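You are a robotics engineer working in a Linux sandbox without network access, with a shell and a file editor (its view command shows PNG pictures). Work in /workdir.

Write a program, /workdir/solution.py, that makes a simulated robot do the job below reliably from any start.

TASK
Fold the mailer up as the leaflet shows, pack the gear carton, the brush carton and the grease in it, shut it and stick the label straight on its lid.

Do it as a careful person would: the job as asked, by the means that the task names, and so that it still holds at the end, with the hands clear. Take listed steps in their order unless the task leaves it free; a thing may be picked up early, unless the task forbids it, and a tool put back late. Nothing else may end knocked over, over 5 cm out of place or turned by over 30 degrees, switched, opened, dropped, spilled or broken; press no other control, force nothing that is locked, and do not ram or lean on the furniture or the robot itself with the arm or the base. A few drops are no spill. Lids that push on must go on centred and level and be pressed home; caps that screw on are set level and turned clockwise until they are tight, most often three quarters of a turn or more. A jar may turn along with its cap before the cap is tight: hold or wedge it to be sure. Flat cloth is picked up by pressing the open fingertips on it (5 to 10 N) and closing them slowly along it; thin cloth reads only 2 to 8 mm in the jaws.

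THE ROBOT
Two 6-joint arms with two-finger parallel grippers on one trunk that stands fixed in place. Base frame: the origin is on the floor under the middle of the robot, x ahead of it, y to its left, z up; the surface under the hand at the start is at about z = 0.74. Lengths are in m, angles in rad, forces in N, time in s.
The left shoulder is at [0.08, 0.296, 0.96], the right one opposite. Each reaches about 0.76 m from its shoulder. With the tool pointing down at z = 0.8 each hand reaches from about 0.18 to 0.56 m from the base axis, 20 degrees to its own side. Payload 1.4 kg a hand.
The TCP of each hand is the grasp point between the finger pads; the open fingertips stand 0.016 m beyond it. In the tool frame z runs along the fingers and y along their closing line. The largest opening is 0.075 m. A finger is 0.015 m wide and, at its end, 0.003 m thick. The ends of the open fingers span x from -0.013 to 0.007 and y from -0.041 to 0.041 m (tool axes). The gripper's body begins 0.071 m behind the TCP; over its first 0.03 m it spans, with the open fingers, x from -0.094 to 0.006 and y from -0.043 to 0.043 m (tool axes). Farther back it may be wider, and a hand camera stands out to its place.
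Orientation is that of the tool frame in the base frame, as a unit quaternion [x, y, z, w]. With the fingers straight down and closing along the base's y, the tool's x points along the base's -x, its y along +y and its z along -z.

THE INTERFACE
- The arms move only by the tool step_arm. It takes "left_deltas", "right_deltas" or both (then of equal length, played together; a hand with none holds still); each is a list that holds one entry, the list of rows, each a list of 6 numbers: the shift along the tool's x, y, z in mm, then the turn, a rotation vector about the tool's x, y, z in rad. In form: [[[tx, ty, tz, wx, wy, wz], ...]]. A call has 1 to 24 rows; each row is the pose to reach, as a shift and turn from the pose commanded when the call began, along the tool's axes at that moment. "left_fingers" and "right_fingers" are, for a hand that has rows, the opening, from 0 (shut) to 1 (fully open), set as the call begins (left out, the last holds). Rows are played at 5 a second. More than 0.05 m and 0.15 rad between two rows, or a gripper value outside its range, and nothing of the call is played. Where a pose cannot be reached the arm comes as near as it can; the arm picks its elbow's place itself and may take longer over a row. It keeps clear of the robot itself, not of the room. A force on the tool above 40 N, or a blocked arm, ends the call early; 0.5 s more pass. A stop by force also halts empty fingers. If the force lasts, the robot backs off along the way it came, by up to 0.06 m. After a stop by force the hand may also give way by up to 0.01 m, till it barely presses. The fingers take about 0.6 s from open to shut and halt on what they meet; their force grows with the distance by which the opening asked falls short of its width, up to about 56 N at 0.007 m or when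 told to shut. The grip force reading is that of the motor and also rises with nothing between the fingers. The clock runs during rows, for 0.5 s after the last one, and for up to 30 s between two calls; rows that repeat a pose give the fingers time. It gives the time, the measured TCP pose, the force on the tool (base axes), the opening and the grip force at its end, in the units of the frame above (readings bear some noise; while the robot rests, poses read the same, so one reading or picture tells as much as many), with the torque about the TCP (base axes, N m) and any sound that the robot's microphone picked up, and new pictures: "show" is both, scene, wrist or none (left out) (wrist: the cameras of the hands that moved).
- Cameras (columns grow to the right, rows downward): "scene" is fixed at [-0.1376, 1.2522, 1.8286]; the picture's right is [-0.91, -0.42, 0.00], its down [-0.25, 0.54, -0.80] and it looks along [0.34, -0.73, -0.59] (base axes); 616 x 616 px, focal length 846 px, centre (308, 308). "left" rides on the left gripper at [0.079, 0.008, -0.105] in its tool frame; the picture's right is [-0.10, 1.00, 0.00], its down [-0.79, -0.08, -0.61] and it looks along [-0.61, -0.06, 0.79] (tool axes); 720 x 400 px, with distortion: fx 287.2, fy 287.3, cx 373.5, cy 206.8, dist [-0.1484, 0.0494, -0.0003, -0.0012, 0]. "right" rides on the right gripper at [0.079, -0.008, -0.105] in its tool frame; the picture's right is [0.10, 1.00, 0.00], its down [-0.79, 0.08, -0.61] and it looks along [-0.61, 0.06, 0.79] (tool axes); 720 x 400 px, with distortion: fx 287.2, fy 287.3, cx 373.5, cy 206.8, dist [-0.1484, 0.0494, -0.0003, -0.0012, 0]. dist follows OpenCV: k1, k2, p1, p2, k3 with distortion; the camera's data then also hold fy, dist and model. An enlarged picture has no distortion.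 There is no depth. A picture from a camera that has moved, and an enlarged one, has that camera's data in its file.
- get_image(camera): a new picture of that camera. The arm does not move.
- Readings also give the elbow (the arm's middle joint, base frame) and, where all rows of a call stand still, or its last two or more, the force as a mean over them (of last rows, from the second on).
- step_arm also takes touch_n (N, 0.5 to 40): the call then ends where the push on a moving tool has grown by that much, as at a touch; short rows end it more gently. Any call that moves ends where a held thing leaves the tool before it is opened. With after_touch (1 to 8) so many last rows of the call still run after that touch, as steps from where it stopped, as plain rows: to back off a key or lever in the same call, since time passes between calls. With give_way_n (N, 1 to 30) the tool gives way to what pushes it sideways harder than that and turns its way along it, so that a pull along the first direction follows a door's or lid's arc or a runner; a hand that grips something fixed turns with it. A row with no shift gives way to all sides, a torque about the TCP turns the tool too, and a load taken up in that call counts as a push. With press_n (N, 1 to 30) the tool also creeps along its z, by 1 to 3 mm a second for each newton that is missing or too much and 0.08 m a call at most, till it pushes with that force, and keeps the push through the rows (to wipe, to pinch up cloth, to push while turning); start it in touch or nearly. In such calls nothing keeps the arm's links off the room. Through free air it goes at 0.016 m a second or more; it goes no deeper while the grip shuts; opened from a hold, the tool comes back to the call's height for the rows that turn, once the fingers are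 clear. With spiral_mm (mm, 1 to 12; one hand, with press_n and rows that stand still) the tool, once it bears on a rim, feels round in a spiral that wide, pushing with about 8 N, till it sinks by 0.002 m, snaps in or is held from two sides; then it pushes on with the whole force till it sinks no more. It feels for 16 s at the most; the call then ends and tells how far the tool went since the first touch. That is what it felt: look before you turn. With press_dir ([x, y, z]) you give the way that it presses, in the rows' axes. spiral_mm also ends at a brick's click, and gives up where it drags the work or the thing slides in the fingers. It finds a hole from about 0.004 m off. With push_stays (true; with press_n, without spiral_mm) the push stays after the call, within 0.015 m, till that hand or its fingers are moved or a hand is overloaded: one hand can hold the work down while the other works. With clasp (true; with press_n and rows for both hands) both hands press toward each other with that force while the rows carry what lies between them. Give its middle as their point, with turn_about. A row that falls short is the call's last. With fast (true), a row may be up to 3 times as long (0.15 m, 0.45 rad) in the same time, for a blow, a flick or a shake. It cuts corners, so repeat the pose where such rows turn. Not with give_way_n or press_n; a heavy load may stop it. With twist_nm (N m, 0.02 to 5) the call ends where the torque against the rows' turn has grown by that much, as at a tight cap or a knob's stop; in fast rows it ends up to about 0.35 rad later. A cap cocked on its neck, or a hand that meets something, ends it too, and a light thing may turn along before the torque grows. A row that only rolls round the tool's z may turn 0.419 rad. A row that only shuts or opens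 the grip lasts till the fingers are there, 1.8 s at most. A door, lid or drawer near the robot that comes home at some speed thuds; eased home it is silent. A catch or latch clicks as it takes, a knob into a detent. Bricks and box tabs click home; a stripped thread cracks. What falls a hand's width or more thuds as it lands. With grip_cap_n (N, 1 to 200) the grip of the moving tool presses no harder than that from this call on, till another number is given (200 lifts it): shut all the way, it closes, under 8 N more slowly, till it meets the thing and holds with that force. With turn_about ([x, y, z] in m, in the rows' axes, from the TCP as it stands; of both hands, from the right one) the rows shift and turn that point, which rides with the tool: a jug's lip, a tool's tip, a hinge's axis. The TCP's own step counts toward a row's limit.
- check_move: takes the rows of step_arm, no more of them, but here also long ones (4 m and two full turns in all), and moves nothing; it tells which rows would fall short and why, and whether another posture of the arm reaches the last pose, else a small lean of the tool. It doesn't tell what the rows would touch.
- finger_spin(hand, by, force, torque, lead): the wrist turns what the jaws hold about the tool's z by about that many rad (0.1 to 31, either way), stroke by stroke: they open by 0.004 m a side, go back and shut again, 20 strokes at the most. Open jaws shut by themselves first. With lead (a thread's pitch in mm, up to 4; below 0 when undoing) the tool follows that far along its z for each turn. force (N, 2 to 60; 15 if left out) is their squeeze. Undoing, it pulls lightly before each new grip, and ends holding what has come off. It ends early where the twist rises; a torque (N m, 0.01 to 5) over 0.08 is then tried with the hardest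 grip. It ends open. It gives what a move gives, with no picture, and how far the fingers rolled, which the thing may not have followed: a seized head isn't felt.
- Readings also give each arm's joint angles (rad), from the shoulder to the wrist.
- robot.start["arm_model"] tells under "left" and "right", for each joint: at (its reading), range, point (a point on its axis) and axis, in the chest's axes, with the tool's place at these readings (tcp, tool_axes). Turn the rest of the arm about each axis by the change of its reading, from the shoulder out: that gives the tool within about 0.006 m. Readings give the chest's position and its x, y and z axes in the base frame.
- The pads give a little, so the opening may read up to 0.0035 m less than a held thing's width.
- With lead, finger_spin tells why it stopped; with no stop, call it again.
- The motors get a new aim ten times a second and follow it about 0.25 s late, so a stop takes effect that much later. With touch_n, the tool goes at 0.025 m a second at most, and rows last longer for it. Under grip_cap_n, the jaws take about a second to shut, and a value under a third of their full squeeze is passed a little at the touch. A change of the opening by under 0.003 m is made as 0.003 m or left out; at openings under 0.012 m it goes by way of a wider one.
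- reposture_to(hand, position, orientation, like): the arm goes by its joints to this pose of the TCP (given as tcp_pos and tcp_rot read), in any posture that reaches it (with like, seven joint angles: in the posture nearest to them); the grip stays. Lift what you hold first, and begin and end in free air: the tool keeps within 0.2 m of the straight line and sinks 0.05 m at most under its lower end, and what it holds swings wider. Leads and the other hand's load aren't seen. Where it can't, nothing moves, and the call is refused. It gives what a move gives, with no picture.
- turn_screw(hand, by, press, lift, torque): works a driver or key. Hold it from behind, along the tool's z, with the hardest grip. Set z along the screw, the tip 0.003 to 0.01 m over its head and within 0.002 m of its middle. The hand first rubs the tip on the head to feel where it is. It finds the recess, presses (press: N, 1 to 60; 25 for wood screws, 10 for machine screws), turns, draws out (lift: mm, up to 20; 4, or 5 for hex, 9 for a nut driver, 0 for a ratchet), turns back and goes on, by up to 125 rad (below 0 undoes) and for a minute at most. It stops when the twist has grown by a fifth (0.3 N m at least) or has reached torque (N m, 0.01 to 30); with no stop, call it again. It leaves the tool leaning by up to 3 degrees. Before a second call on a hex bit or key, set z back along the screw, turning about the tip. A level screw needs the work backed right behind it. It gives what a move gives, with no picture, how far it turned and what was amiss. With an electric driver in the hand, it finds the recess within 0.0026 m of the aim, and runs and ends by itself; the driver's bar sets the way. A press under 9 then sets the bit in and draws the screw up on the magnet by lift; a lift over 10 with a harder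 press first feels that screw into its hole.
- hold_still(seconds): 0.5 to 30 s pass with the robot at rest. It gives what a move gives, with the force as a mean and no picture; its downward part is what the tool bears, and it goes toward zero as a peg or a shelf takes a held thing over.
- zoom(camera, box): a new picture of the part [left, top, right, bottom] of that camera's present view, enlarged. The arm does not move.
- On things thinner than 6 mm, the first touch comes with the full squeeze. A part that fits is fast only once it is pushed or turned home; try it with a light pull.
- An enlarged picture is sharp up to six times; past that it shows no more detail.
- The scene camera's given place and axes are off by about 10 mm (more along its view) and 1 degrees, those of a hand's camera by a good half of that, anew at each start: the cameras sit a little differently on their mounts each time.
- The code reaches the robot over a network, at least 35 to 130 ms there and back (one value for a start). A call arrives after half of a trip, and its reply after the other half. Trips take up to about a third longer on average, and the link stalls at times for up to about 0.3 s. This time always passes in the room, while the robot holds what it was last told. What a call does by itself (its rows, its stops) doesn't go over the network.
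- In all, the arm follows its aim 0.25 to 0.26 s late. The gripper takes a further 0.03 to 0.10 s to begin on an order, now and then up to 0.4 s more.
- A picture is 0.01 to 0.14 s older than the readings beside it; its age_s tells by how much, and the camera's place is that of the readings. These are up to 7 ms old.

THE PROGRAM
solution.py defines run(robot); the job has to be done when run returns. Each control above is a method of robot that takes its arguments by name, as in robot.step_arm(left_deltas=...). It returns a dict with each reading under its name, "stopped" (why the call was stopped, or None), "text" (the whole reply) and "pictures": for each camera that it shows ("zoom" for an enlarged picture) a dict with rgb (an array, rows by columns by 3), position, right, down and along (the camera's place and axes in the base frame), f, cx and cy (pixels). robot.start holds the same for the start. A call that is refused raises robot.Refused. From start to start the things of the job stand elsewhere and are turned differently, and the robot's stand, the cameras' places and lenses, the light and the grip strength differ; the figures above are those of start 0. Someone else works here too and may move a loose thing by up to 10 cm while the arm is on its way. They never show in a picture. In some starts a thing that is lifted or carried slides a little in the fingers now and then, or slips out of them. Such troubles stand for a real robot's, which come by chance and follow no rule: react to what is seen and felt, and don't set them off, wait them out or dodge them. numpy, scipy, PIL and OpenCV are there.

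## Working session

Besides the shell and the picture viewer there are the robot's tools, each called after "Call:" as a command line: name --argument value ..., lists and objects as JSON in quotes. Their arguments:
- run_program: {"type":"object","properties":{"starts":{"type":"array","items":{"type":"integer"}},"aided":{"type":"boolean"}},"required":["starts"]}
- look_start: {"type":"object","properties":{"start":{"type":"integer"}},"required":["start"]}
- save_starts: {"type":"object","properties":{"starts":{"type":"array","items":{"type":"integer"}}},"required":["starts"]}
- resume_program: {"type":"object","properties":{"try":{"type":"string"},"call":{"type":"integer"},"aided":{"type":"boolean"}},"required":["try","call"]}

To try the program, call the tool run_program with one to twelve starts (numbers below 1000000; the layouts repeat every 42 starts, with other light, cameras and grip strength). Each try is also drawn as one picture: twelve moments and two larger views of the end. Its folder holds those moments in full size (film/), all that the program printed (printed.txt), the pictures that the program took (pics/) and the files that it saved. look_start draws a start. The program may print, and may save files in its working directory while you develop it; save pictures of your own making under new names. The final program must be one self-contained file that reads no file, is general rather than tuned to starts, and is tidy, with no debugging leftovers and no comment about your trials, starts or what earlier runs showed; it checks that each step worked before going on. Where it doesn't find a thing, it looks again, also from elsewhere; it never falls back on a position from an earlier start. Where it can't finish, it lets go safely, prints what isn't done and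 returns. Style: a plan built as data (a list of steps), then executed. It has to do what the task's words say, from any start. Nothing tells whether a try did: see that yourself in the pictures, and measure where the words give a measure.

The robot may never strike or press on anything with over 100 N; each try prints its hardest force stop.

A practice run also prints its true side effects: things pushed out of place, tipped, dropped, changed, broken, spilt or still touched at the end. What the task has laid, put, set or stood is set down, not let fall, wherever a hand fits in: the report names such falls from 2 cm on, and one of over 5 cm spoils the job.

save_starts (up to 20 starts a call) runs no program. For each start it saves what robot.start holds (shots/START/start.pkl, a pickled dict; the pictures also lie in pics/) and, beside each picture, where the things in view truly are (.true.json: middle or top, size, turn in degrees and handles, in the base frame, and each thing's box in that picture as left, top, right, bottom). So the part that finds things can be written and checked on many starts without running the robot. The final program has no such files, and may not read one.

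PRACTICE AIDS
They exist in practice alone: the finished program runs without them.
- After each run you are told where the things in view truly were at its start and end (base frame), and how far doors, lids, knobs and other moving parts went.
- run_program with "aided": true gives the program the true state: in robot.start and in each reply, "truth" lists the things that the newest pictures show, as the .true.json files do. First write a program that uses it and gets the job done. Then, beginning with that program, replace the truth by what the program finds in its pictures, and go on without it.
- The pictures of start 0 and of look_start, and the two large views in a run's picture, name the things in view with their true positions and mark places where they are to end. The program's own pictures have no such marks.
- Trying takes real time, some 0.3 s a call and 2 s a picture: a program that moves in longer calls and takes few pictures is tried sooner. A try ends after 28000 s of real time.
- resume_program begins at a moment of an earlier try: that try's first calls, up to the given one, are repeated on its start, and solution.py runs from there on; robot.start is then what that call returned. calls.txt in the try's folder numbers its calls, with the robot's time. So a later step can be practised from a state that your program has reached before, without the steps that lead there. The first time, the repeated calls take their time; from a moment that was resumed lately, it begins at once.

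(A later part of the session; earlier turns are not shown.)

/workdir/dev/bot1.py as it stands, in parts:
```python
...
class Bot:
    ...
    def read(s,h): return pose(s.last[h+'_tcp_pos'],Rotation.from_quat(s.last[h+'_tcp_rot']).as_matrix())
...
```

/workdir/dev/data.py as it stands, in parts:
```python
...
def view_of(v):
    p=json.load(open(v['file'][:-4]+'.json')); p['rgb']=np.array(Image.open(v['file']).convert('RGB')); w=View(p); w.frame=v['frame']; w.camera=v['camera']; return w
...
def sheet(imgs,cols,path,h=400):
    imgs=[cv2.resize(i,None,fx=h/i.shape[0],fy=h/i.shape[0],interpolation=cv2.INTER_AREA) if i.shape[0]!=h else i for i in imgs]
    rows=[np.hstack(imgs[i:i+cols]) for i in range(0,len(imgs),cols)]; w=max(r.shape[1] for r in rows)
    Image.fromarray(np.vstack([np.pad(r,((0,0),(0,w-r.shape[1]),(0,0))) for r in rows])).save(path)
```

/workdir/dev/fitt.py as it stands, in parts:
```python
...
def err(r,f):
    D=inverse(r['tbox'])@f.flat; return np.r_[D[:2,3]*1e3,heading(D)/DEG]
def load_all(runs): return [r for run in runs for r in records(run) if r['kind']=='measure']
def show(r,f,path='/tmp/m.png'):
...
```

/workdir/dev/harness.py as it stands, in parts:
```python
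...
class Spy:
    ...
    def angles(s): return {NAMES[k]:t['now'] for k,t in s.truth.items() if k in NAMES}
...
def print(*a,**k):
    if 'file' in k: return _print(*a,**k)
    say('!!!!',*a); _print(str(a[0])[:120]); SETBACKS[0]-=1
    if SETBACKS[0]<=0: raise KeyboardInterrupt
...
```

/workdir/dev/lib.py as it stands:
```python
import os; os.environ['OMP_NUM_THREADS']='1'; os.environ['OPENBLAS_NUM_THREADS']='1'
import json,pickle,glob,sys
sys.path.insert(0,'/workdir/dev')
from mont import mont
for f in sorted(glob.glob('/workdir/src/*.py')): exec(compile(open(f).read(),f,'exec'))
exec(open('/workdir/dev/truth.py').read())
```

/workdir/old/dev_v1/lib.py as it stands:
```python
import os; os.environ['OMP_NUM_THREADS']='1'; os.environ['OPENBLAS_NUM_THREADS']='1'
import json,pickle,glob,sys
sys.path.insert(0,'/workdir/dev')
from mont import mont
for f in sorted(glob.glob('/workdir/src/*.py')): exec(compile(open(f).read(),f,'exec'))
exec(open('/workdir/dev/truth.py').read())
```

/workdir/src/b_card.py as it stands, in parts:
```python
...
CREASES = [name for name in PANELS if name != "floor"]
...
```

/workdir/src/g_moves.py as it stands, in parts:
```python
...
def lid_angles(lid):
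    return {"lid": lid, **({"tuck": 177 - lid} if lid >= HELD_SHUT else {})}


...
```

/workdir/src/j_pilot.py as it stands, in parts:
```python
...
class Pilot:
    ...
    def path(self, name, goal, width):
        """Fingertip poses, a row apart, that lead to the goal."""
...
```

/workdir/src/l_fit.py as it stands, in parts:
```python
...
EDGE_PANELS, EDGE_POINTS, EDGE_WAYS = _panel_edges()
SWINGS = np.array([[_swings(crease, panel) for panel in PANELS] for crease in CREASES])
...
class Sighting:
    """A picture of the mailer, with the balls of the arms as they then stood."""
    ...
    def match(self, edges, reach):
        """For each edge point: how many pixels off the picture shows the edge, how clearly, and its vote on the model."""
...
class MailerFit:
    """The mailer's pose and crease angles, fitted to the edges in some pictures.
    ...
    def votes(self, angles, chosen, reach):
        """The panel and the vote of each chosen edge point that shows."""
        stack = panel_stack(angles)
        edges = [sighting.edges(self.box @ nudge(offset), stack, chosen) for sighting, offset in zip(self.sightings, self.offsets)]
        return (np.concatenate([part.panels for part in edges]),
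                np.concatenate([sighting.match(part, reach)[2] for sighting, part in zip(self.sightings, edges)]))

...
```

View /workdir/runs/091_start123/film.png

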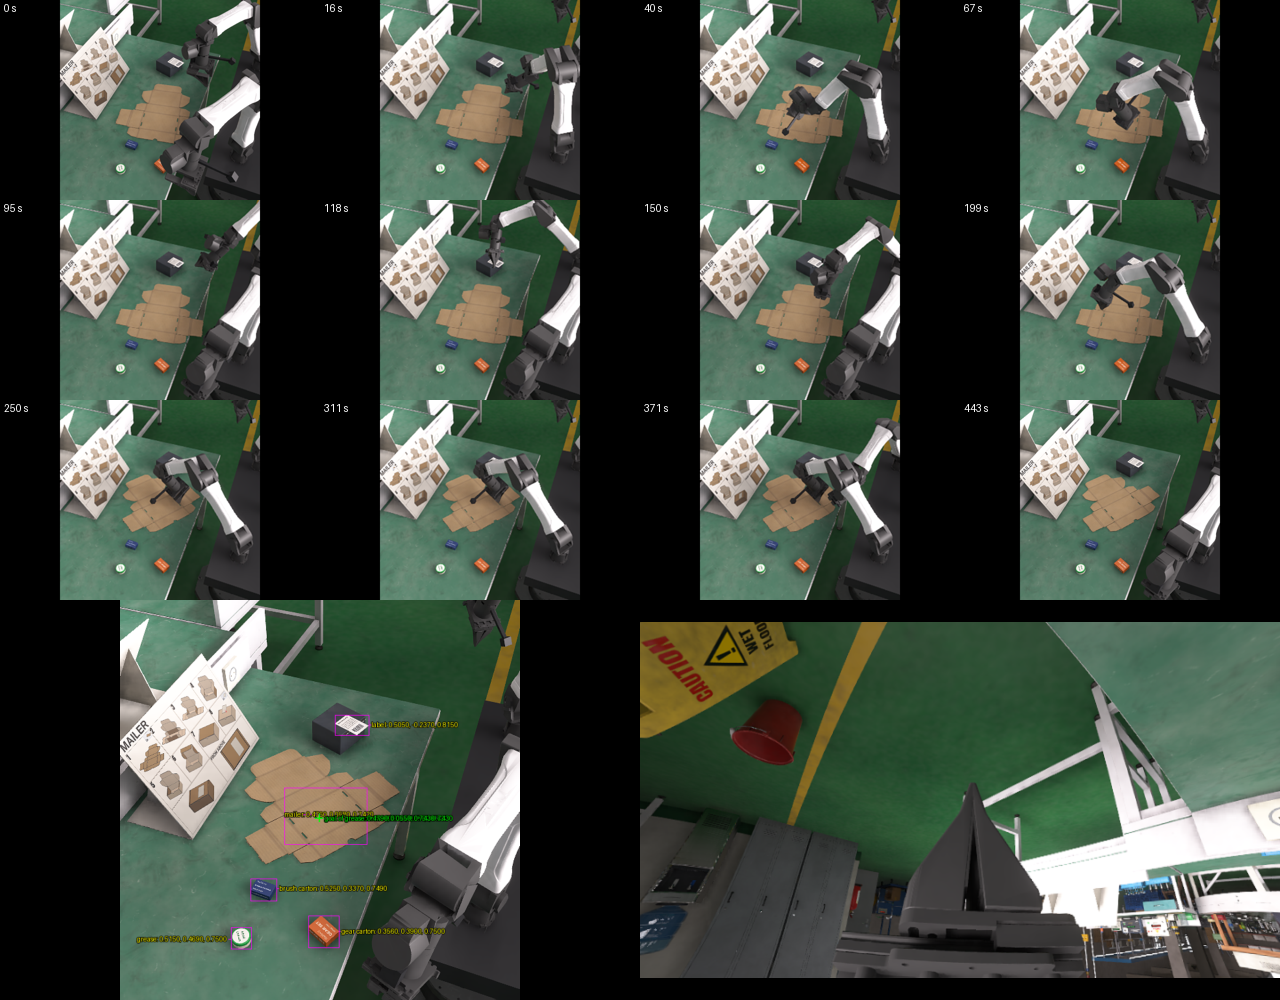

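```bash
cd /workdir; grep -n -A45 'do grease' runs/091_start96/log.txt | cut -c1-200 | head -70; cat src/k_things.py
```

```text
327:  do grease  L-1 - try 0 491
328-     . 494 L [-207 234 75] m[0 3 1] F[0 -0 1] w73.8  box[-0.5 0.5 -0.2]
329-   notice grease 495 [413 256 130] [0.2 1.1 118.0]
330-     . 496 L [-209 237 40] m[2 1 1] F[0 -0 1] w73.8  box[-0.5 0.5 -0.2]
331-     . 497 L [-209 238 21] m[2 -0 -14] F[3 3 -12] w73.8  box[-0.5 0.5 -0.2]
332-     . 498 L [-210 237 3] m[3 0 3] F[0 -0 2] w0.0  box[-0.5 0.5 -0.2]
333-!!!! Setback at 'pack the three items': the left hand has no proper grip
334-  let go 498
335-   measure [504, 505] [394 -59 45] moved[-0.6 -0.6 -0.3] 0.2s sc 146 ag 0.76 err[-0.1 -1.1 -0.0] 
336-   notice grease 507 False 
337-   notice grease 509 False 
338-   notice grease 512 False 
339-   notice grease 514 False 
340-   notice grease 516 False 
341-   notice grease 518 False 
342-   notice grease 520 False 
343-   notice grease 523 False 
344-   notice grease 525 False 
345-   notice grease 527 False 
346-   notice grease 529 False 
347-   notice grease 531 False 
348-   notice grease 533 False 
349-   notice grease 535 False 
350-   notice grease 537 False 
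351-   notice grease 539 False 
352-   notice grease 541 False 
353-   notice grease 543 False 
354-   notice grease 545 False 
355-!!!! Setback at 'pack the three items': the grease is nowhere to be seen
356-  let go 545
357-   measure [547, 548] [395 -58 45] moved[0.2 0.7 0.2] 0.2s sc 169 ag 0.79 err[0.1 -0.4 0.2] 
358-   notice grease 550 False 
359-   notice grease 553 False 
360-   notice grease 558 False 
361-   notice grease 560 False 
362-   notice grease 562 False 
363-   notice grease 565 False 
364-   notice grease 567 False 
365-   notice grease 569 False 
366-   notice grease 571 False 
367-   notice grease 573 False 
368-   notice grease 575 False 
369-   notice grease 577 False 
370-   notice grease 579 False 
371-   notice grease 581 False 
372-   notice grease 583 False 


# ---------------------------------------------------------------- finding the things on the bench

def _cuboid(x, y, z):
    return np.array([(i * x / 2, j * y / 2, k * z) for i in (1, -1) for j in (1, -1) for k in (0, 1)]) * MM


def _disc(diameter, z):
    return np.array([(np.cos(a) * diameter / 2, np.sin(a) * diameter / 2, z) for a in np.arange(32) * np.pi / 16]) * MM


def orange(rgb):
    return (rgb[..., 0] - rgb[..., 1]) / (rgb[..., 0] + rgb[..., 1] + 20)


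def blue(rgb):
    return (rgb[..., 2] - rgb[..., 1]) / (rgb[..., 2] + rgb[..., 1] + 20)


def white(rgb):
    return rgb.min(-1) / 255


def vivid_green(rgb):
    return (rgb[..., 1] - rgb[..., ::2].max(-1)) / (rgb[..., 1] + 20)


# shape: the points, from the middle of the thing's foot, whose outline shows in the tint once 3.5 mm are pared off.
# shows: which pixels are of a colour that only this thing has.
Kind = namedtuple("Kind", "size shape tint levels ring shows")
PARING, GREYS = 3.5 * MM, (0.26, 0.34, 0.43, 0.53, 0.64, 0.76)
KINDS = {
    "gear carton": Kind((0.056, 0.040, 0.020), _cuboid(49, 33, 20), orange, (0.03, 0.1, 0.17, 0.22), None,
                        lambda rgb: orange(rgb) > 0.225),
    "brush carton": Kind((0.050, 0.034, 0.018), _cuboid(43, 27, 18), blue, (-0.02, 0.02, 0.06, 0.11), None,
                         lambda rgb: blue(rgb) > 0.08),
    "grease": Kind((0.042, 0.042, 0.020), _disc(28, 20), white, GREYS, np.vstack([_disc(39.5, 20), _disc(42, 18)]),
                   lambda rgb: (vivid_green(rgb) > 0.1) | (white(rgb) > 0.62) & (np.abs(orange(rgb)) < 0.04)),
    "label": Kind((0.056, 0.080, 0.0752), _cuboid(49, 73, 0) + UP * 0.0752, white, GREYS, None, None),
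}
ITEMS = ("gear carton", "brush carton", "grease")
YAWS = np.arange(0, 180, 0.5) * DEG
COMPASS = np.array([np.cos(np.arange(48) * np.pi / 24), np.sin(np.arange(48) * np.pi / 24)])


def match_outline(outline, eye, shape, ground):
    """The pose at which a shape shows this outline on the plane of its top, and the misfit."""
    middle = np.r_[(outline.min(0) + outline.max(0)) / 2, ground]
    rays = shape @ turns(2, -YAWS) + middle - eye
    shown = (eye + rays * (ground + shape[:, 2].max() - eye[2]) / rays[..., 2:])[..., :2]
    misfit = (outline @ COMPASS).max(0) - (shown @ COMPASS).max(1)
    shift = misfit @ COMPASS.T * 2 / COMPASS.shape[1]
    rest = misfit - shift @ COMPASS
    rest = np.sqrt(rest.var(1) + (0.4 * rest.mean(1)) ** 2)
    k = rest.argmin()
    return flat_pose(*middle[:2] + shift[k], YAWS[k], ground), rest[k]


def spot(view, kind, low, high, ground=BENCH):
    """The pose of the best match of a thing between two corners of the bench, or None."""
    eye, best = view.frame[:3, 3], (None, 1.0)
    low, high = np.array(low) - 0.05, np.array(high) + 0.05
    cell = max(0.5 * MM, np.sqrt(np.prod(high - low)) / 800)
    rgb, seen = top_view(view, view.frame, ground + kind.size[2], low, ((high - low) / cell).astype(int)[::-1], cell)
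    tint, area = kind.tint(rgb), np.prod(np.ptp(kind.shape[:, :2], axis=0)) / cell ** 2
    for level in kind.levels:
        mask = ((tint > level) & seen).astype(np.uint8)
        cv2.drawContours(mask, cv2.findContours(mask, cv2.RETR_EXTERNAL, cv2.CHAIN_APPROX_SIMPLE)[0], -1, 1, -1)
        core = cv2.distanceTransform(mask, cv2.DIST_L2, cv2.DIST_MASK_PRECISE) > PARING / cell
        for contour in cv2.findContours(core.astype(np.uint8), cv2.RETR_EXTERNAL, cv2.CHAIN_APPROX_SIMPLE)[0]:
            hull = cv2.convexHull(contour)
            if not (0.45 * area < cv2.contourArea(hull) < min(3 * area, 1.25 * cv2.contourArea(contour))):
                continue
            place, misfit = match_outline(low + hull[:, 0] * cell, eye, kind.shape, ground)
            if kind.ring is not None:
                ring = view.colours(view.project(apply(place, kind.ring))[None])
                misfit += np.percentile(vivid_green(ring), 80) < 0.26
            if misfit < min(best[1], 0.9 * MM + 0.5 * np.linalg.norm(eye - place[:3, 3]) / view.f[0]):
                best = place, misfit
    return best[0]


def bench_limits(views):
    """The x of the bench's front edge, and the leaflet that stands at its back; None for what doesn't show."""
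    cell, origin, shape = 0.003, np.array([0.08, -0.6]), (400, 280)
    bench, paper, trim = np.zeros((3,) + shape, bool)
    for view in views:
        rgb, seen = top_view(view, view.frame, BENCH, origin, shape, cell)
        green = is_bench(rgb) & (vivid_green(rgb) < 0.27) & (rgb[..., 0] < 0.85 * rgb[..., 1]) & seen
        pale = (rgb.min(-1) > 0.72 * rgb.max(-1)) & (rgb.max(-1) > 100) & seen & ~green
        bench |= cv2.morphologyEx(green.astype(np.uint8), cv2.MORPH_OPEN, np.ones((5, 5), np.uint8)) > 0
        paper |= pale & ~np.roll(pale, 1, 1) & np.roll(pale, -2, 1) & np.roll(green, 3, 1) & np.roll(green, 6, 1)
        ridge = rgb[..., 0] - np.maximum(np.roll(rgb[..., 0], 2, 1), np.roll(rgb[..., 0], -2, 1) + 8) > 10
        trim |= ridge & ~is_card(rgb) & np.roll(seen, 3, 1) & np.roll(green, -3, 1) & np.roll(green, -6, 1)
    votes = (trim | np.roll(trim, -1, 1)).sum(0)[:120]
    edge = origin[0] + (votes.argmax() + 1) * cell if votes.max() > 35 else None
    points = origin + cell * np.argwhere(paper)[:, ::-1]
    points = points[(points[:, 0] > 0.5) & (np.abs(points[:, 1]) < 0.35)]
    lines = []
    for yaw in np.arange(-20, 20.1, 0.5) * DEG:
        steps = (points @ [np.cos(yaw), np.sin(yaw)] / cell).astype(int)
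        votes = np.convolve(np.bincount(steps, minlength=320), [0.7, 1, 0.7], "same")
        lines += [(count, (step + 0.5) * cell, yaw) for step, count in enumerate(votes) if count > 35]
    if not lines:
        return edge, None
    nearest = min(distance for count, distance, _ in lines if count > 0.55 * max(lines)[0])
    _, distance, yaw = max(line for line in lines if line[1] < nearest + 0.02)
    foot = flat_pose(0, 0, yaw, BENCH) @ pose([distance, 0, 0])
    across = np.arange(-0.5, 0.5, cell)
    cells = ((apply(foot, np.c_[0 * across + 0.012, across, 0 * across])[:, :2] - origin) / cell).astype(int)
    free = across[bench[cells[:, 1].clip(0, shape[0] - 1), cells[:, 0].clip(0, shape[1] - 1)]]
    local = apply(inverse(foot), np.c_[points, np.zeros(len(points))])
    middle = np.median(local[np.abs(local[:, 0]) < 0.005, 1])
    first, last = free[free < middle - 0.05].max(initial=-0.35), free[free > middle + 0.05].min(initial=0.35)
    return edge, Thing(foot @ pose([0.075, (first + last) / 2, 0]), (0.15, last - first + 0.02, 0.3))
```

```bash
cd /workdir; cat > /tmp/g96.py <<'E'
exec(open('/workdir/dev/data.py').read())
d='/workdir/runs/091_start96'
calls=[int(l.split()[0]) for l in open(d+'/calls.txt') if l.split()[-1] in('get_image','zoom')]
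files=sorted([f for f in glob.glob(d+'/pics/*.png') if not os.path.basename(f).startswith('000')],key=lambda f:int(os.path.basename(f).split('_')[0]))
fn=dict(zip(calls[-len(files):],files))
ims=[np.array(Image.open(fn[c]).convert('RGB')) for c in (495,507,509,512)]
sheet(ims,2,'/tmp/m.png',400)
print([fn[c] for c in (495,507)])
E
python3 /tmp/g96.py; sed -n 490,500p runs/091_start96/calls.txt; grep -n 'notice grease\|notice.*carton\|located' runs/091_start96/log.txt | head -20;  grep -h -A5 'notice grease' runs/09[01]*/log.txt | grep -B3 -A1 ' w[34][0-9]\.' | grep -v '^--' | cut -c1-120 | head -60
```

```text
['/workdir/runs/091_start96/pics/547_left.png', '/workdir/runs/091_start96/pics/559_left.png']
490 1156.4 s step_arm
491 1156.5 s get_image
492 1162.2 s step_arm
493 1166.8 s step_arm
494 1168.0 s step_arm
495 1168.2 s get_image
496 1169.3 s step_arm
497 1171.1 s step_arm
498 1177.8 s step_arm
499 1179.0 s step_arm
500 1180.1 s step_arm
1:   notice gear carton 66 [563 326 136] 
2:   notice brush carton 66 [336 336 170] 
3:   notice grease 66 [413 255 130] 
303:   notice gear carton 457 [562 325 136] [-1.4 -1.2 -0.0]
313:   located gear carton True [43 -5 12] 0
316:   notice brush carton 477 [336 337 171] [-1.0 -0.8 -0.0]
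326:   located brush carton True [-1 -5 11] 0
329:   notice grease 495 [413 256 130] [0.2 1.1 118.0]
336:   notice grease 507 False 
337:   notice grease 509 False 
338:   notice grease 512 False 
339:   notice grease 514 False 
340:   notice grease 516 False 
341:   notice grease 518 False 
342:   notice grease 520 False 
343:   notice grease 523 False 
344:   notice grease 525 False 
345:   notice grease 527 False 
346:   notice grease 529 False 
347:   notice grease 531 False 
   notice grease 545 [293 321 95] [-2.5 -0.1 -63.7]
     . 546 L [-220 118 41] m[1 1 0] F[0 -0 0] w74.3  box[0.2 0.4 -0.0]
     . 547 L [-220 117 7] m[2 2 -0] F[0 0 -1] w74.3  box[0.2 0.4 -0.0]
     . 548 L [-220 116 5] m[1 2 1] F[0 -0 1] w40.9  box[0.2 0.4 -0.0]
     . 549 L [-219 118 42] m[1 1 -0] F[-0 -0 -0] w40.9  box[0.2 0.4 -0.0]
   measure [552, 553] [349 79 41] moved[0.2 0.2 -0.1] 0.1s sc 105 ag 0.82 err[-0.1 -0.3 -0.0] 
   notice grease 70 [436 292 96] [-0.7 -2.3 -19.5]
     . 71 L [-212 136 41] m[0 -0 0] F[0 0 -0] w74.0  box[-0.0 0.1 0.3]
     . 72 L [-212 136 7] m[-0 -0 -1] F[0 0 -1] w74.0  box[-0.0 0.1 0.3]
     . 73 L [-212 134 5] m[-0 1 1] F[0 -0 1] w41.0  box[-0.0 0.1 0.3]
     . 74 L [-212 135 41] m[0 0 0] F[0 0 -0] w41.0  box[-0.0 0.1 0.3]
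     . 76 L [-383 253 21] m[-0 1 1] F[-0 0 0] w41.0  box[-0.2 -0.0 0.1]
   notice grease 504 [625 265 106] [0.6 2.2 -178.7]
     . 505 L [3 306 40] m[3 -0 1] F[0 -0 0] w74.6  box[-1.0 -0.6 -0.3]
     . 506 L [3 306 5] m[3 0 1] F[0 -0 0] w74.6  box[-0.7 -0.6 -0.3]
     . 507 L [3 305 3] m[3 1 4] F[-0 -1 2] w41.0  box[-0.7 -0.6 -0.3]
     . 508 L [4 306 36] m[3 0 5] F[0 -1 1] w41.0  box[-1.0 -0.6 -0.3]
   measure [511, 512] [392 68 41] moved[-0.4 0.4 -0.1] 0.2s sc 168 ag 0.89 err[0.1 1.0 0.0] 
   notice grease 472 [597 336 -129] [0.3 3.5 -35.4]
     . 473 L [3 303 39] m[1 1 2] F[-0 -1 1] w73.8  box[-0.7 -0.5 -0.2]
     . 474 L [2 303 5] m[2 1 2] F[-0 -0 1] w73.8  box[-0.8 -0.5 0.1]
     . 475 L [1 302 2] m[3 2 5] F[-0 -1 2] w40.8  box[-0.8 -0.5 0.1]
     . 476 L [3 301 33] m[1 3 8] F[-0 -0 2] w40.8  box[-0.7 -0.5 -0.2]
   measure [479, 480] [395 109 49] moved[-0.4 0.1 0.0] 0.2s sc 136 ag 0.82 err[0.6 0.5 0.0] 
   notice grease 463 [396 367 117] [-0.5 0.6 -86.1]
     . 464 L [-197 229 40] m[2 -1 1] F[0 -0 1] w74.2  box[-0.3 -0.2 -0.3]
     . 465 L [-198 228 5] m[2 1 2] F[-0 -0 1] w74.2  box[-0.3 -0.2 -0.3]
     . 466 L [-198 226 3] m[2 3 3] F[-0 -0 2] w41.0  box[-0.3 -0.2 -0.3]
     . 467 L [-197 227 40] m[1 1 2] F[-0 -0 1] w41.0  box[-0.3 -0.2 -0.3]
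   measure [470, 471] [352 70 41] moved[0.2 0.6 -0.0] 0.2s sc 106 ag 0.74 err[0.5 0.7 0.3] 
   notice grease 479 [592 209 174] [-0.5 1.5 -39.5]
     . 480 L [66 222 39] m[2 2 2] F[-0 -0 1] w73.9  box[-0.6 0.9 -0.3]
     . 481 L [67 220 5] m[1 3 1] F[-1 -0 1] w73.9  box[-0.6 0.9 -0.3]
     . 482 L [66 220 2] m[2 4 4] F[-0 -0 1] w40.7  box[-0.6 0.9 -0.3]
     . 483 L [65 221 35] m[3 2 6] F[-1 -0 2] w40.7  box[-0.6 0.9 -0.3]
   measure [487, 488] [390 91 47] moved[-0.5 -0.0 -0.0] 0.2s sc 119 ag 0.79 err[0.2 -0.8 0.1] 
   notice grease 80 [669 111 -107] [-3.1 1.3 87.8]
     . 81 L [-170 293 47] m[-0 1 -2] F[-0 0 -0] w73.6  box[-0.0 -0.0 -0.0]
     . 82 L [-169 293 11] m[-0 1 -1] F[-0 0 -0] w73.6  box[-0.0 -0.0 -0.0]
     . 83 L [-170 293 8] m[-0 1 2] F[-0 -1 1] w41.6  box[-0.0 -0.0 -0.0]
     . 84 L [-169 293 43] m[-0 2 2] F[-0 -0 0] w41.6  box[-0.0 -0.0 -0.0]
     . 86 L [-321 86 25] m[-0 1 0] F[-0 0 0] w41.6  box[-0.0 0.1 0.0]
   notice grease 471 [452 249 157] [-0.2 -3.3 88.3]
     . 472 L [-200 244 40] m[0 1 1] F[0 0 -1] w73.8  box[0.3 -0.4 0.0]
     . 473 L [-201 244 6] m[2 2 -0] F[1 0 -1] w73.8  box[0.3 -0.4 0.0]
     . 474 L [-201 243 5] m[2 2 2] F[0 0 0] w40.8  box[0.3 -0.4 0.0]
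     . 475 L [-200 244 39] m[0 1 2] F[0 0 -0] w40.8  box[0.3 -0.4 0.0]
   measure [479, 480] [391 -62 40] moved[0.0 -0.2 0.0] 0.2s sc 192 ag 0.86 err[-0.3 0.2 -0.0] 
   notice grease 476 [340 255 163] [1.9 -0.6 115.9]
     . 477 L [-229 142 42] m[4 -1 -1] F[1 -0 -1] w74.2  box[-1.0 -0.8 0.1]
     . 478 L [-228 142 7] m[3 -1 -1] F[1 -0 -2] w74.2  box[-1.0 -0.8 0.1]
     . 479 L [-229 141 6] m[4 0 0] F[0 -0 -0] w40.8  box[-1.0 -0.8 0.1]
     . 480 L [-227 142 42] m[2 -1 -0] F[1 0 -1] w40.8  box[-1.0 -0.8 0.1]
   measure [483, 484] [402 -3 46] moved[-0.2 0.4 -0.0] 0.2s sc 142 ag 0.83 err[0.9 1.2 -0.1] 
   notice grease 80 [646 279 152] [-2.5 -1.9 36.8]
     . 81 L [-295 13 43] m[-2 -1 -1] F[0 -0 0] w74.0  box[-0.0 -0.0 0.1]
     . 82 L [-294 13 8] m[-2 -1 -1] F[-0 -0 -0] w74.0  box[-0.0 -0.0 0.1]
     . 83 L [-295 13 7] m[-1 -1 1] F[-0 -0 0] w40.8  box[-0.0 -0.0 0.1]
     . 84 L [-295 15 37] m[-1 -3 5] F[-0 -0 1] w40.8  box[-0.0 -0.0 0.1]
     . 86 L [-398 -137 20] m[-0 -1 3] F[-0 -0 0] w40.8  box[-0.1 -0.1 0.2]
```

View /tmp/m.png

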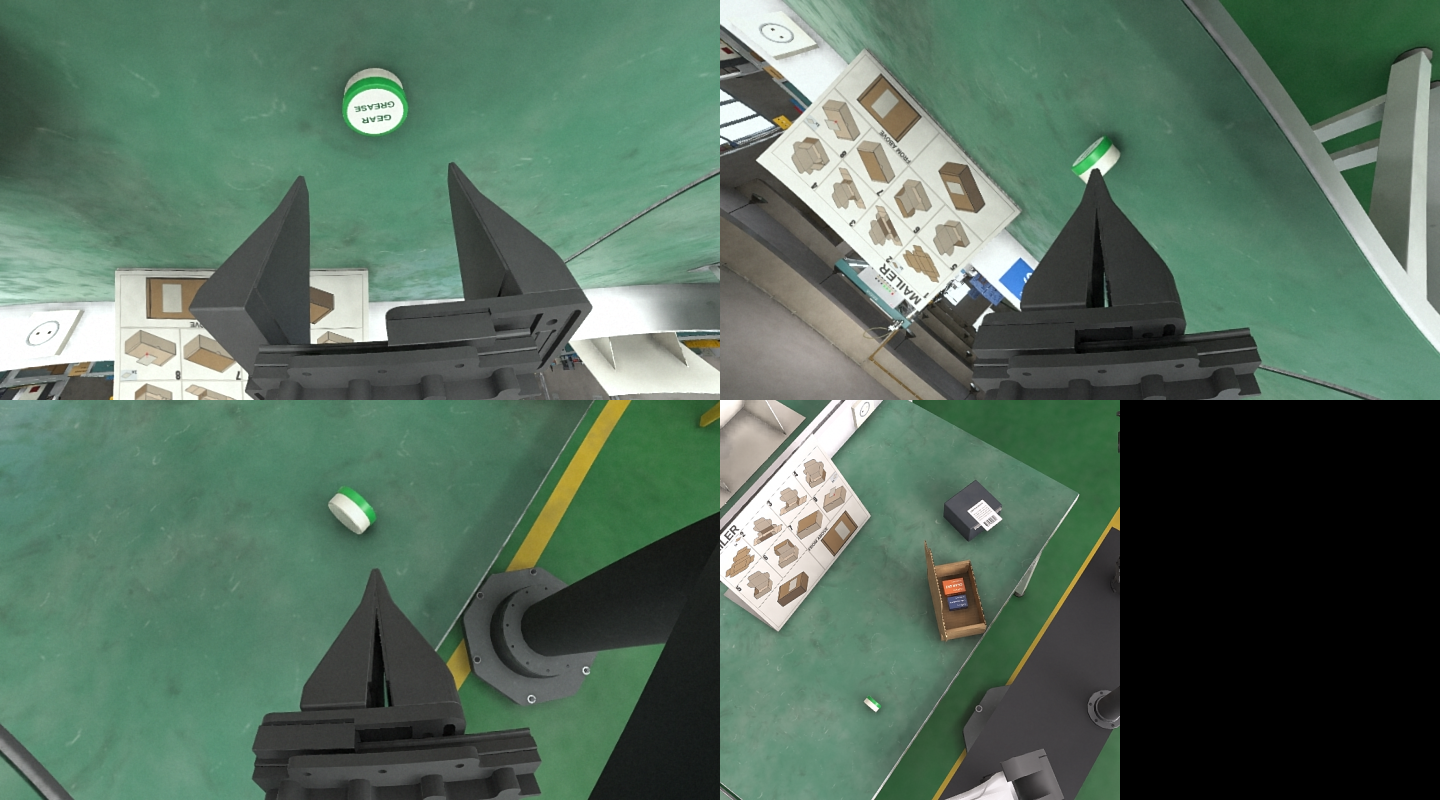

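```bash
cd /workdir; python3 - <<'E'
import glob,re,numpy as np
for f in sorted(glob.glob('runs/0[789]*/log.txt')):
    last={};L=open(f).read().split('\n')
    for i,l in enumerate(L):
        m=re.match(r'\s+notice (.*?) (\d+) \[(-?\d+) (-?\d+)',l)
        if m:
            p=np.array([int(m[3]),int(m[4])])
            if m[1] in last and np.linalg.norm(p-last[m[1]])>10: print(f[5:-8],m[1],m[2],p-last[m[1]],'|',L[i-1][:60],'|',L[i-2][:50])
            last[m[1]]=p
        m=re.match(r'\s+set aside (.*?) \d+',l)
        if m: cur=m[1]
        m=re.match(r'\s+put at \[(-?\d+) (-?\d+)',l)
        if m: last[cur]=np.array([int(m[1]),int(m[2])])
        m=re.search(r'measure \[(\d+).*moved\[(-?[\d.]+) (-?[\d.]+) (-?[\d.]+)',l)
        if m and np.hypot(float(m[2]),float(m[3]))>25: print(f[5:-8],'MAILER',m[1],m[2],m[3],m[4],'|',L[i-1][:60])
E
grep -h "no proper grip" runs/0[89]*/log.txt | sort | uniq -c; cat runs/091_start96/printed.txt | head
```

```text
070_start1 gear carton 442 [ -86 -496] |    notice gear carton 440 False  |    notice gear carton 438 False 
070_start7 MAILER 81 35.8 -46.1 -15.1 |      . 79 R [91 -1 74] m[1 1 -1] F[1 -0 -1] w50.2  box[34.8 
070_start7 MAILER 98 48.3 -50.7 -17.5 |      . 96 R [91 -2 74] m[1 2 0] F[0 0 0] w50.5  box[48.0 -50
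070_start7 MAILER 117 40.0 -45.8 -15.3 |      . 115 R [92 1 74] m[0 -1 -0] F[0 -0 -0] w50.2  box[40.1
073_start0 MAILER 724 13.6 -38.5 54.3 |      . 722 R [-20 85 27] m[-1 2 3] F[0 -0 1] w42.5  box[-1.6
077_start21 brush carton 433 [-68 -14] |    notice brush carton 431 False  |      . 430 L [9 239 70] m[-1 2 6] F[-0 -0 1] w75.0
077_start29 brush carton 235 [-34  97] |      . 234 L [-146 -17 74] m[-1 -1 0] F[-0 -0 -0] w65.9  box |      . 231 R [94 5 73] m[-1 -1 0] F[-0 -0 0] w50.0
077_start34 MAILER 656 13.6 -39.7 -6.1 |      . 654 R [24 -63 113] m[-3 1 3] F[-0 -2 2] w10.2 lid=77 
088_start1 gear carton 414 [51  1] |      . 413 L [-286 279 75] m[-0 1 1] F[0 0 -0] w75.0  box[-0 |   do gear carton  L-1 - try 0 410
088_start15 grease 510 [ 87 -16] |      . 509 L [-146 278 76] m[0 2 1] F[0 -0 0] w74.1  box[-0. |   do grease  L-1 - try 0 506
088_start15 label 694 [61 -1] |      . 693 R [54 -252 168] m[-1 1 -1] F[0 1 -1] w0.0  box[-0 |      . 692 R [52 -252 123] m[1 1 -1] F[0 0 -2] w0.
088_start20 brush carton 125 [ 31 171] |    notice brush carton 122 False  |    notice brush carton 120 False 
090_start58 gear carton 461 [  6 -88] |    notice gear carton 459 False  |    measure [456, 457] [392 68 41] moved[0.1 0.0 0.
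090_start64 brush carton 457 [62 26] |    measure [454, 455] [390 91 47] moved[-0.5 -2.0 0.3] 0.2s  |   let go 448
090_start70 gear carton 466 [ 48 -65] |      . 465 L [-282 323 74] m[-0 2 3] F[-0 0 1] w75.0  box[2. |    desync left [-1 6 -14 6 8 -5]
091_start120 grease 569 [-224 -472] |    notice grease 567 False  |    notice grease 565 False 
091_start93 MAILER 781 -1.9 35.3 6.0 |      . 778 L [-61 61 98] m[2 2 4] F[-0 0 1] w23.9 lid=60 box
091_start93 MAILER 1423 -0.2 -27.5 -1.4 |      . 1421 R [20 -28 107] m[0 0 2] F[0 -0 2] w28.1 lid=54 b
      1 !!!! Setback at 'lift the front wall': the left hand has no proper grip
      3 !!!! Setback at 'pack the three items': the left hand has no proper grip
Setback at 'pack the three items': the left hand has no proper grip
Setback at 'pack the three items': the grease is nowhere to be seen
Setback at 'pack the three items': the grease is nowhere to be seen
Setback at 'pack the three items': the grease is nowhere to be seen
Stopped because the grease is nowhere to be seen. Not done: pack the three items, turn in the lid's right wing, turn in 
```

```bash
cd /workdir; grep -n -A22 'do lower_lid' runs/091_start93/log.txt | cut -c1-200 | head -40; cat > /tmp/f93.py <<'E'
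exec(open('/workdir/dev/fitt.py').read().split("if __name__")[0])
R=[r for r in load_all(['091_start93']) if 630<=r['n']<=640]
ims=[]
for r in R[:1]:
    S=[Sighting(view_of(v),b,d) for v,b,d in zip(r['views'],r['vballs'],r['doubts'])]
    for s in S: s.balls=s.balls+[0,0,0,0.002]
    print(r['angles'],r['locked'],r['tangles'])
    f=MailerFit(S,r['box'],r['angles'],r['creases'],set(r['locked']))
    print(r['n'],r['creases'],round(f.score),round(f.agreement,2),f.sound,{k:round(f.angles[k]) for k in('front','back','lid','tuck','left wing','right wing')},err(r,f).round(1))
    ims+=show(r,f,None)[:2]
    f=MailerFit(S,r['box'],r['angles'],(),set(r['locked']))
    print(r['n'],r['creases'],round(f.score),round(f.agreement,2),f.sound,{k:round(f.angles[k]) for k in('front','back','lid','tuck','left wing','right wing')},err(r,f).round(1))
    ims+=show(r,f,None)[:2]
sheet(ims,2,'/tmp/m.png',500)
E
python3 /tmp/f93.py
```

```text
395:  do lower_lid_moves  L-1 - try 0 627
396-   measure [629, 630] [402 -112 26] moved[0.2 0.2 -0.0] 0.3s sc 231 ag 0.83 err[-1.2 1.8 -0.3] 
397-     . 631 L [-2 45 201] m[2 2 4] F[-0 -0 0] w0.0  box[1.2 -1.8 0.3]
398-     . 632 L [2 -77 79] m[-2 -2 -5] F[0 1 -2] w0.0 tuck=46 lid=73 box[1.0 -1.9 0.1]
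399-     . 634 L [-22 -78 164] m[2 2 3] F[0 -0 -0] w0.0 tuck=37 lid=40 box[1.0 -1.9 0.1]
400-   measure [636, 637] [402 -112 26] moved[0.4 -0.2 -0.0] 0.5s sc 144 ag 0.71 err[-0.6 1.7 -0.1] lid=94(40) tuck=83(37)
401-## press the lid home | call 637 t 1367 pics 171 cpu 183 real 1996
402-  do press_lid_moves  L-1 - try 0 637
403-   measure [639, 640] [403 -114 26] moved[2.4 0.1 0.6] 0.9s sc 132 ag 0.75 err[0.2 1.0 0.1] 
404-     . 641 L [2 -35 121] m[-2 9 1] F[-0 1 0] w0.0 tuck=42 lid=56 box[1.5 13.4 0.6]
405-     . 642 L [1 -50 58] m[-1 11 4] F[-1 1 -1] w0.0 lid=86 box[1.5 13.8 -0.1]
406-     . 643 L [1 -50 56] m[-1 11 7] F[-1 1 -4] w0.0  box[1.5 13.8 -0.1]
407-     . 645 L [1 -43 99] m[-1 5 3] F[-0 0 0] w0.0 tuck=38 lid=67 box[1.5 15.7 -0.4]
408-   measure [647, 648] [419 -107 26] moved[0.3 17.5 -0.3] 3.0s sc 324 ag 0.87 err[-0.3 1.5 0.1] lid=61(63) tuck=42(37)
409-  do press_lid_moves  L-1 - try 1 649
410-   measure [651, 652] [419 -108 26] moved[0.7 -0.8 -0.0] 1.0s sc 167 ag 0.83 err[0.4 0.7 0.1] 
411-     . 653 L [-1 -25 129] m[1 5 2] F[-0 0 0] w0.0 lid=53 box[-0.1 0.2 -0.1]
412-     . 654 L [-2 -46 67] m[2 6 -6] F[2 2 -5] w0.0 tuck=30 lid=88 box[0.1 0.2 -0.1]
413-     . 655 L [-2 -46 67] m[2 7 -6] F[1 1 -8] w0.0 tuck=27 box[0.1 0.2 -0.1]
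414-     . 657 L [-0 -41 98] m[0 2 3] F[-0 -0 1] w0.0 lid=71 box[0.1 0.2 -0.1]
415-   measure [659, 660] [421 -106 26] moved[-0.7 2.9 -0.2] 0.8s sc 179 ag 0.77 err[-0.4 1.9 0.2] lid=53(54) tuck=34(29)
416-  do press_lid_moves  L-1 - try 2 660
417-   measure [662, 663] [420 -106 26] moved[-0.1 -0.9 0.0] 0.3s sc 171 ag 0.82 err[-0.3 0.8 0.1] tuck=33(29)
{'front': np.float64(92.74698343161673), 'back': np.float64(90.16470929821314), 'lid': np.float64(1.5094458826034653), 'tuck': np.float64(35.07160954094049), 'right front ear': np.float64(90.0061626617121), 'right back ear': np.float64(89.99317526972791), 'right outer': np.float64(88.86233623834421), 'right top': np.float64(81.71329937045873), 'right inner': np.float64(97.74454887401815), 'right wing': np.float64(89.8369598495693), 'left front ear': np.float64(90.00364232269385), 'left back ear': np.float64(90.00027363468021), 'left outer': np.float64(89.75281118436645), 'left top': np.float64(82.106020772393), 'left inner': np.float64(97.96937837701147), 'left wing': np.float64(90.001973170304)} {'right top', 'left front ear', 'left wing', 'right front ear', 'left back ear', 'left top', 'left outer', 'right wing', 'right outer', 'right back ear', 'left inner', 'right inner'} {'left wing': 91.3, 'lid': 3.4, 'left back ear': 89.5, 'tuck': 30.3, 'left inner': 98.6, 'left top': 80.6, 'back': 89.6, 'left outer': 89.6, 'left front ear': 89.5, 'right wing': 90.8, 'front': 90.3, 'right back ear': 89.5, 'right outer': 89.6, 'right front ear': 89.5, 'right top': 80.5, 'right inner': 98.7}
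630 [] 231 0.83 True {'front': 92, 'back': 90, 'lid': 3, 'tuck': 30, 'left wing': 90, 'right wing': 90} [-1.2  1.8 -0.3]
630 [] 231 0.83 True {'front': 92, 'back': 90, 'lid': 3, 'tuck': 30, 'left wing': 90, 'right wing': 90} [-1.2  1.8 -0.3]
```

View /tmp/m.png

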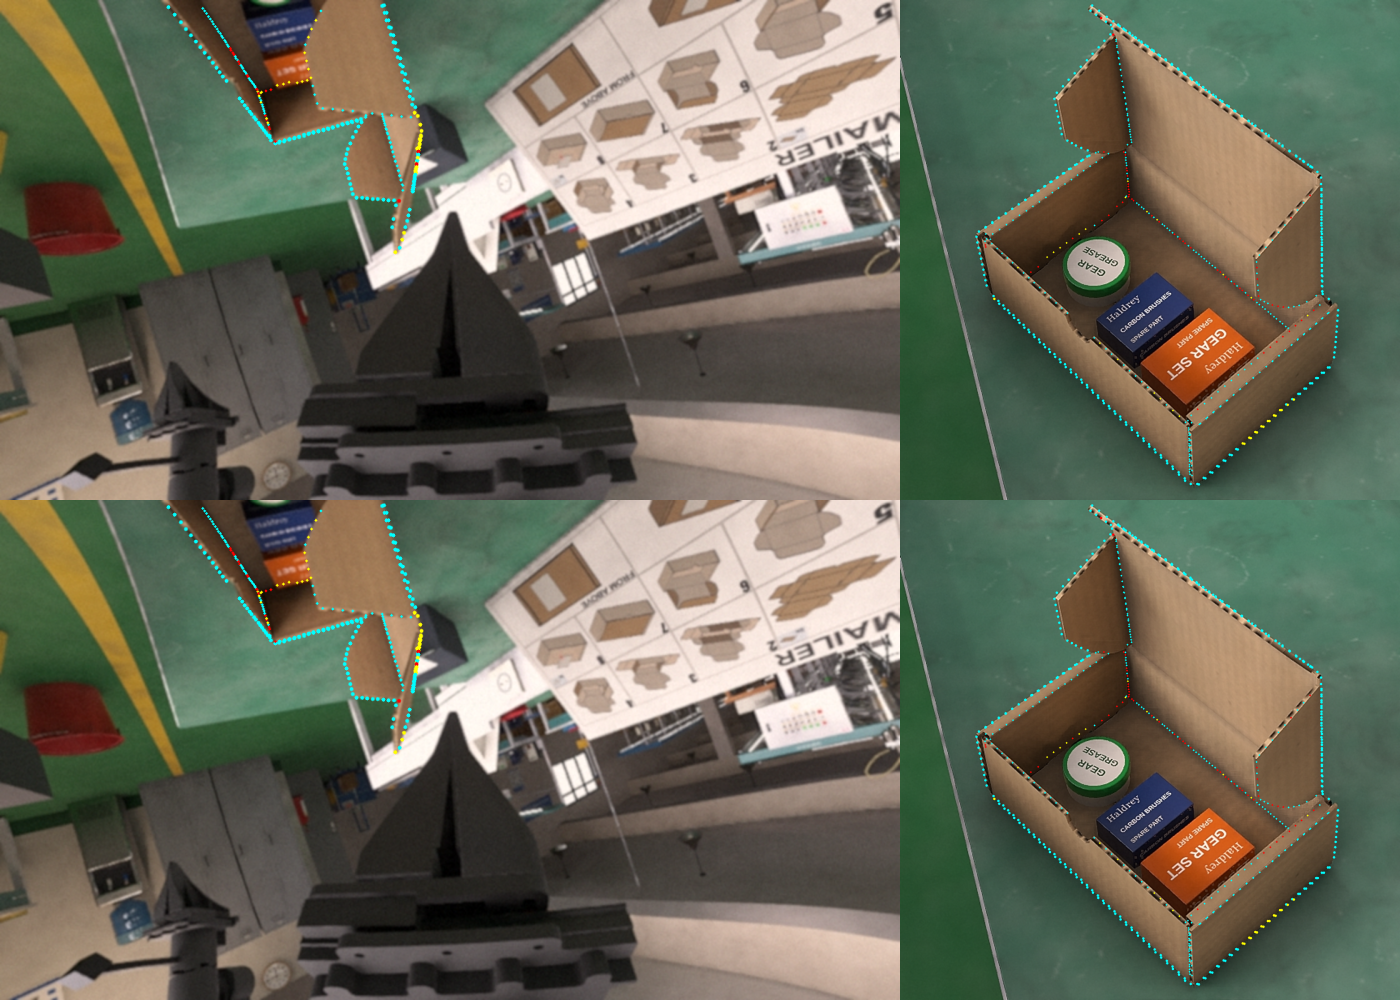

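```bash
cd /workdir; cat > /tmp/f93.py <<'E'
exec(open('/workdir/dev/fitt.py').read().split("if __name__")[0])
R=[r for r in load_all(['091_start93']) if 636<=r['n']<=640]
ims=[]
_scan=MailerFit.scan
def scan(s,crease,panels):
    b=s.angles[crease]
    chosen = (panels & SWINGS[CREASES.index(crease)])[EDGE_PANELS]
    if crease=='lid': print([(a,round(s.votes({**s.angles,**lid_angles(a)},chosen,4)[1].sum())) for a in range(0,95,6)])
    _scan(s,crease,panels); print('  scan',crease,round(b),round(s.angles[crease]))
MailerFit.scan=scan
for r in R[:1]:
    S=[Sighting(view_of(v),b,d) for v,b,d in zip(r['views'],r['vballs'],r['doubts'])]
    for s in S: s.balls=s.balls+[0,0,0,0.002]
    print({k:round(r['angles'][k]) for k in('lid','tuck')})
    for cr in (r['creases'],()):
        f=MailerFit(S,r['box'],r['angles'],cr,set(r['locked']))
        print(r['n'],cr,round(f.score),round(f.agreement,2),f.sound,{k:round(f.angles[k]) for k in('front','back','lid','tuck','left wing','right wing')},err(r,f).round(1))
        ims+=show(r,f,None)[:2]
sheet(ims,2,'/tmp/m.png',400)
E
python3 /tmp/f93.py
```

```text
{'lid': 41, 'tuck': 30}
[(0, -170), (6, -170), (12, -190), (18, -178), (24, -149), (30, -84), (36, -17), (42, 45), (48, -31), (54, -49), (60, -52), (66, -18), (72, -18), (78, -6), (84, 34), (90, 73)]
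  scan lid 41 91
  scan front 92 90
637 ['lid'] 144 0.71 True {'front': 90, 'back': 91, 'lid': 94, 'tuck': 87, 'left wing': 90, 'right wing': 90} [-0.6  1.7 -0.1]
  scan front 91 90
637 () 263 0.85 True {'front': 91, 'back': 92, 'lid': 40, 'tuck': 39, 'left wing': 90, 'right wing': 90} [-0.6  1.7 -0.1]
```

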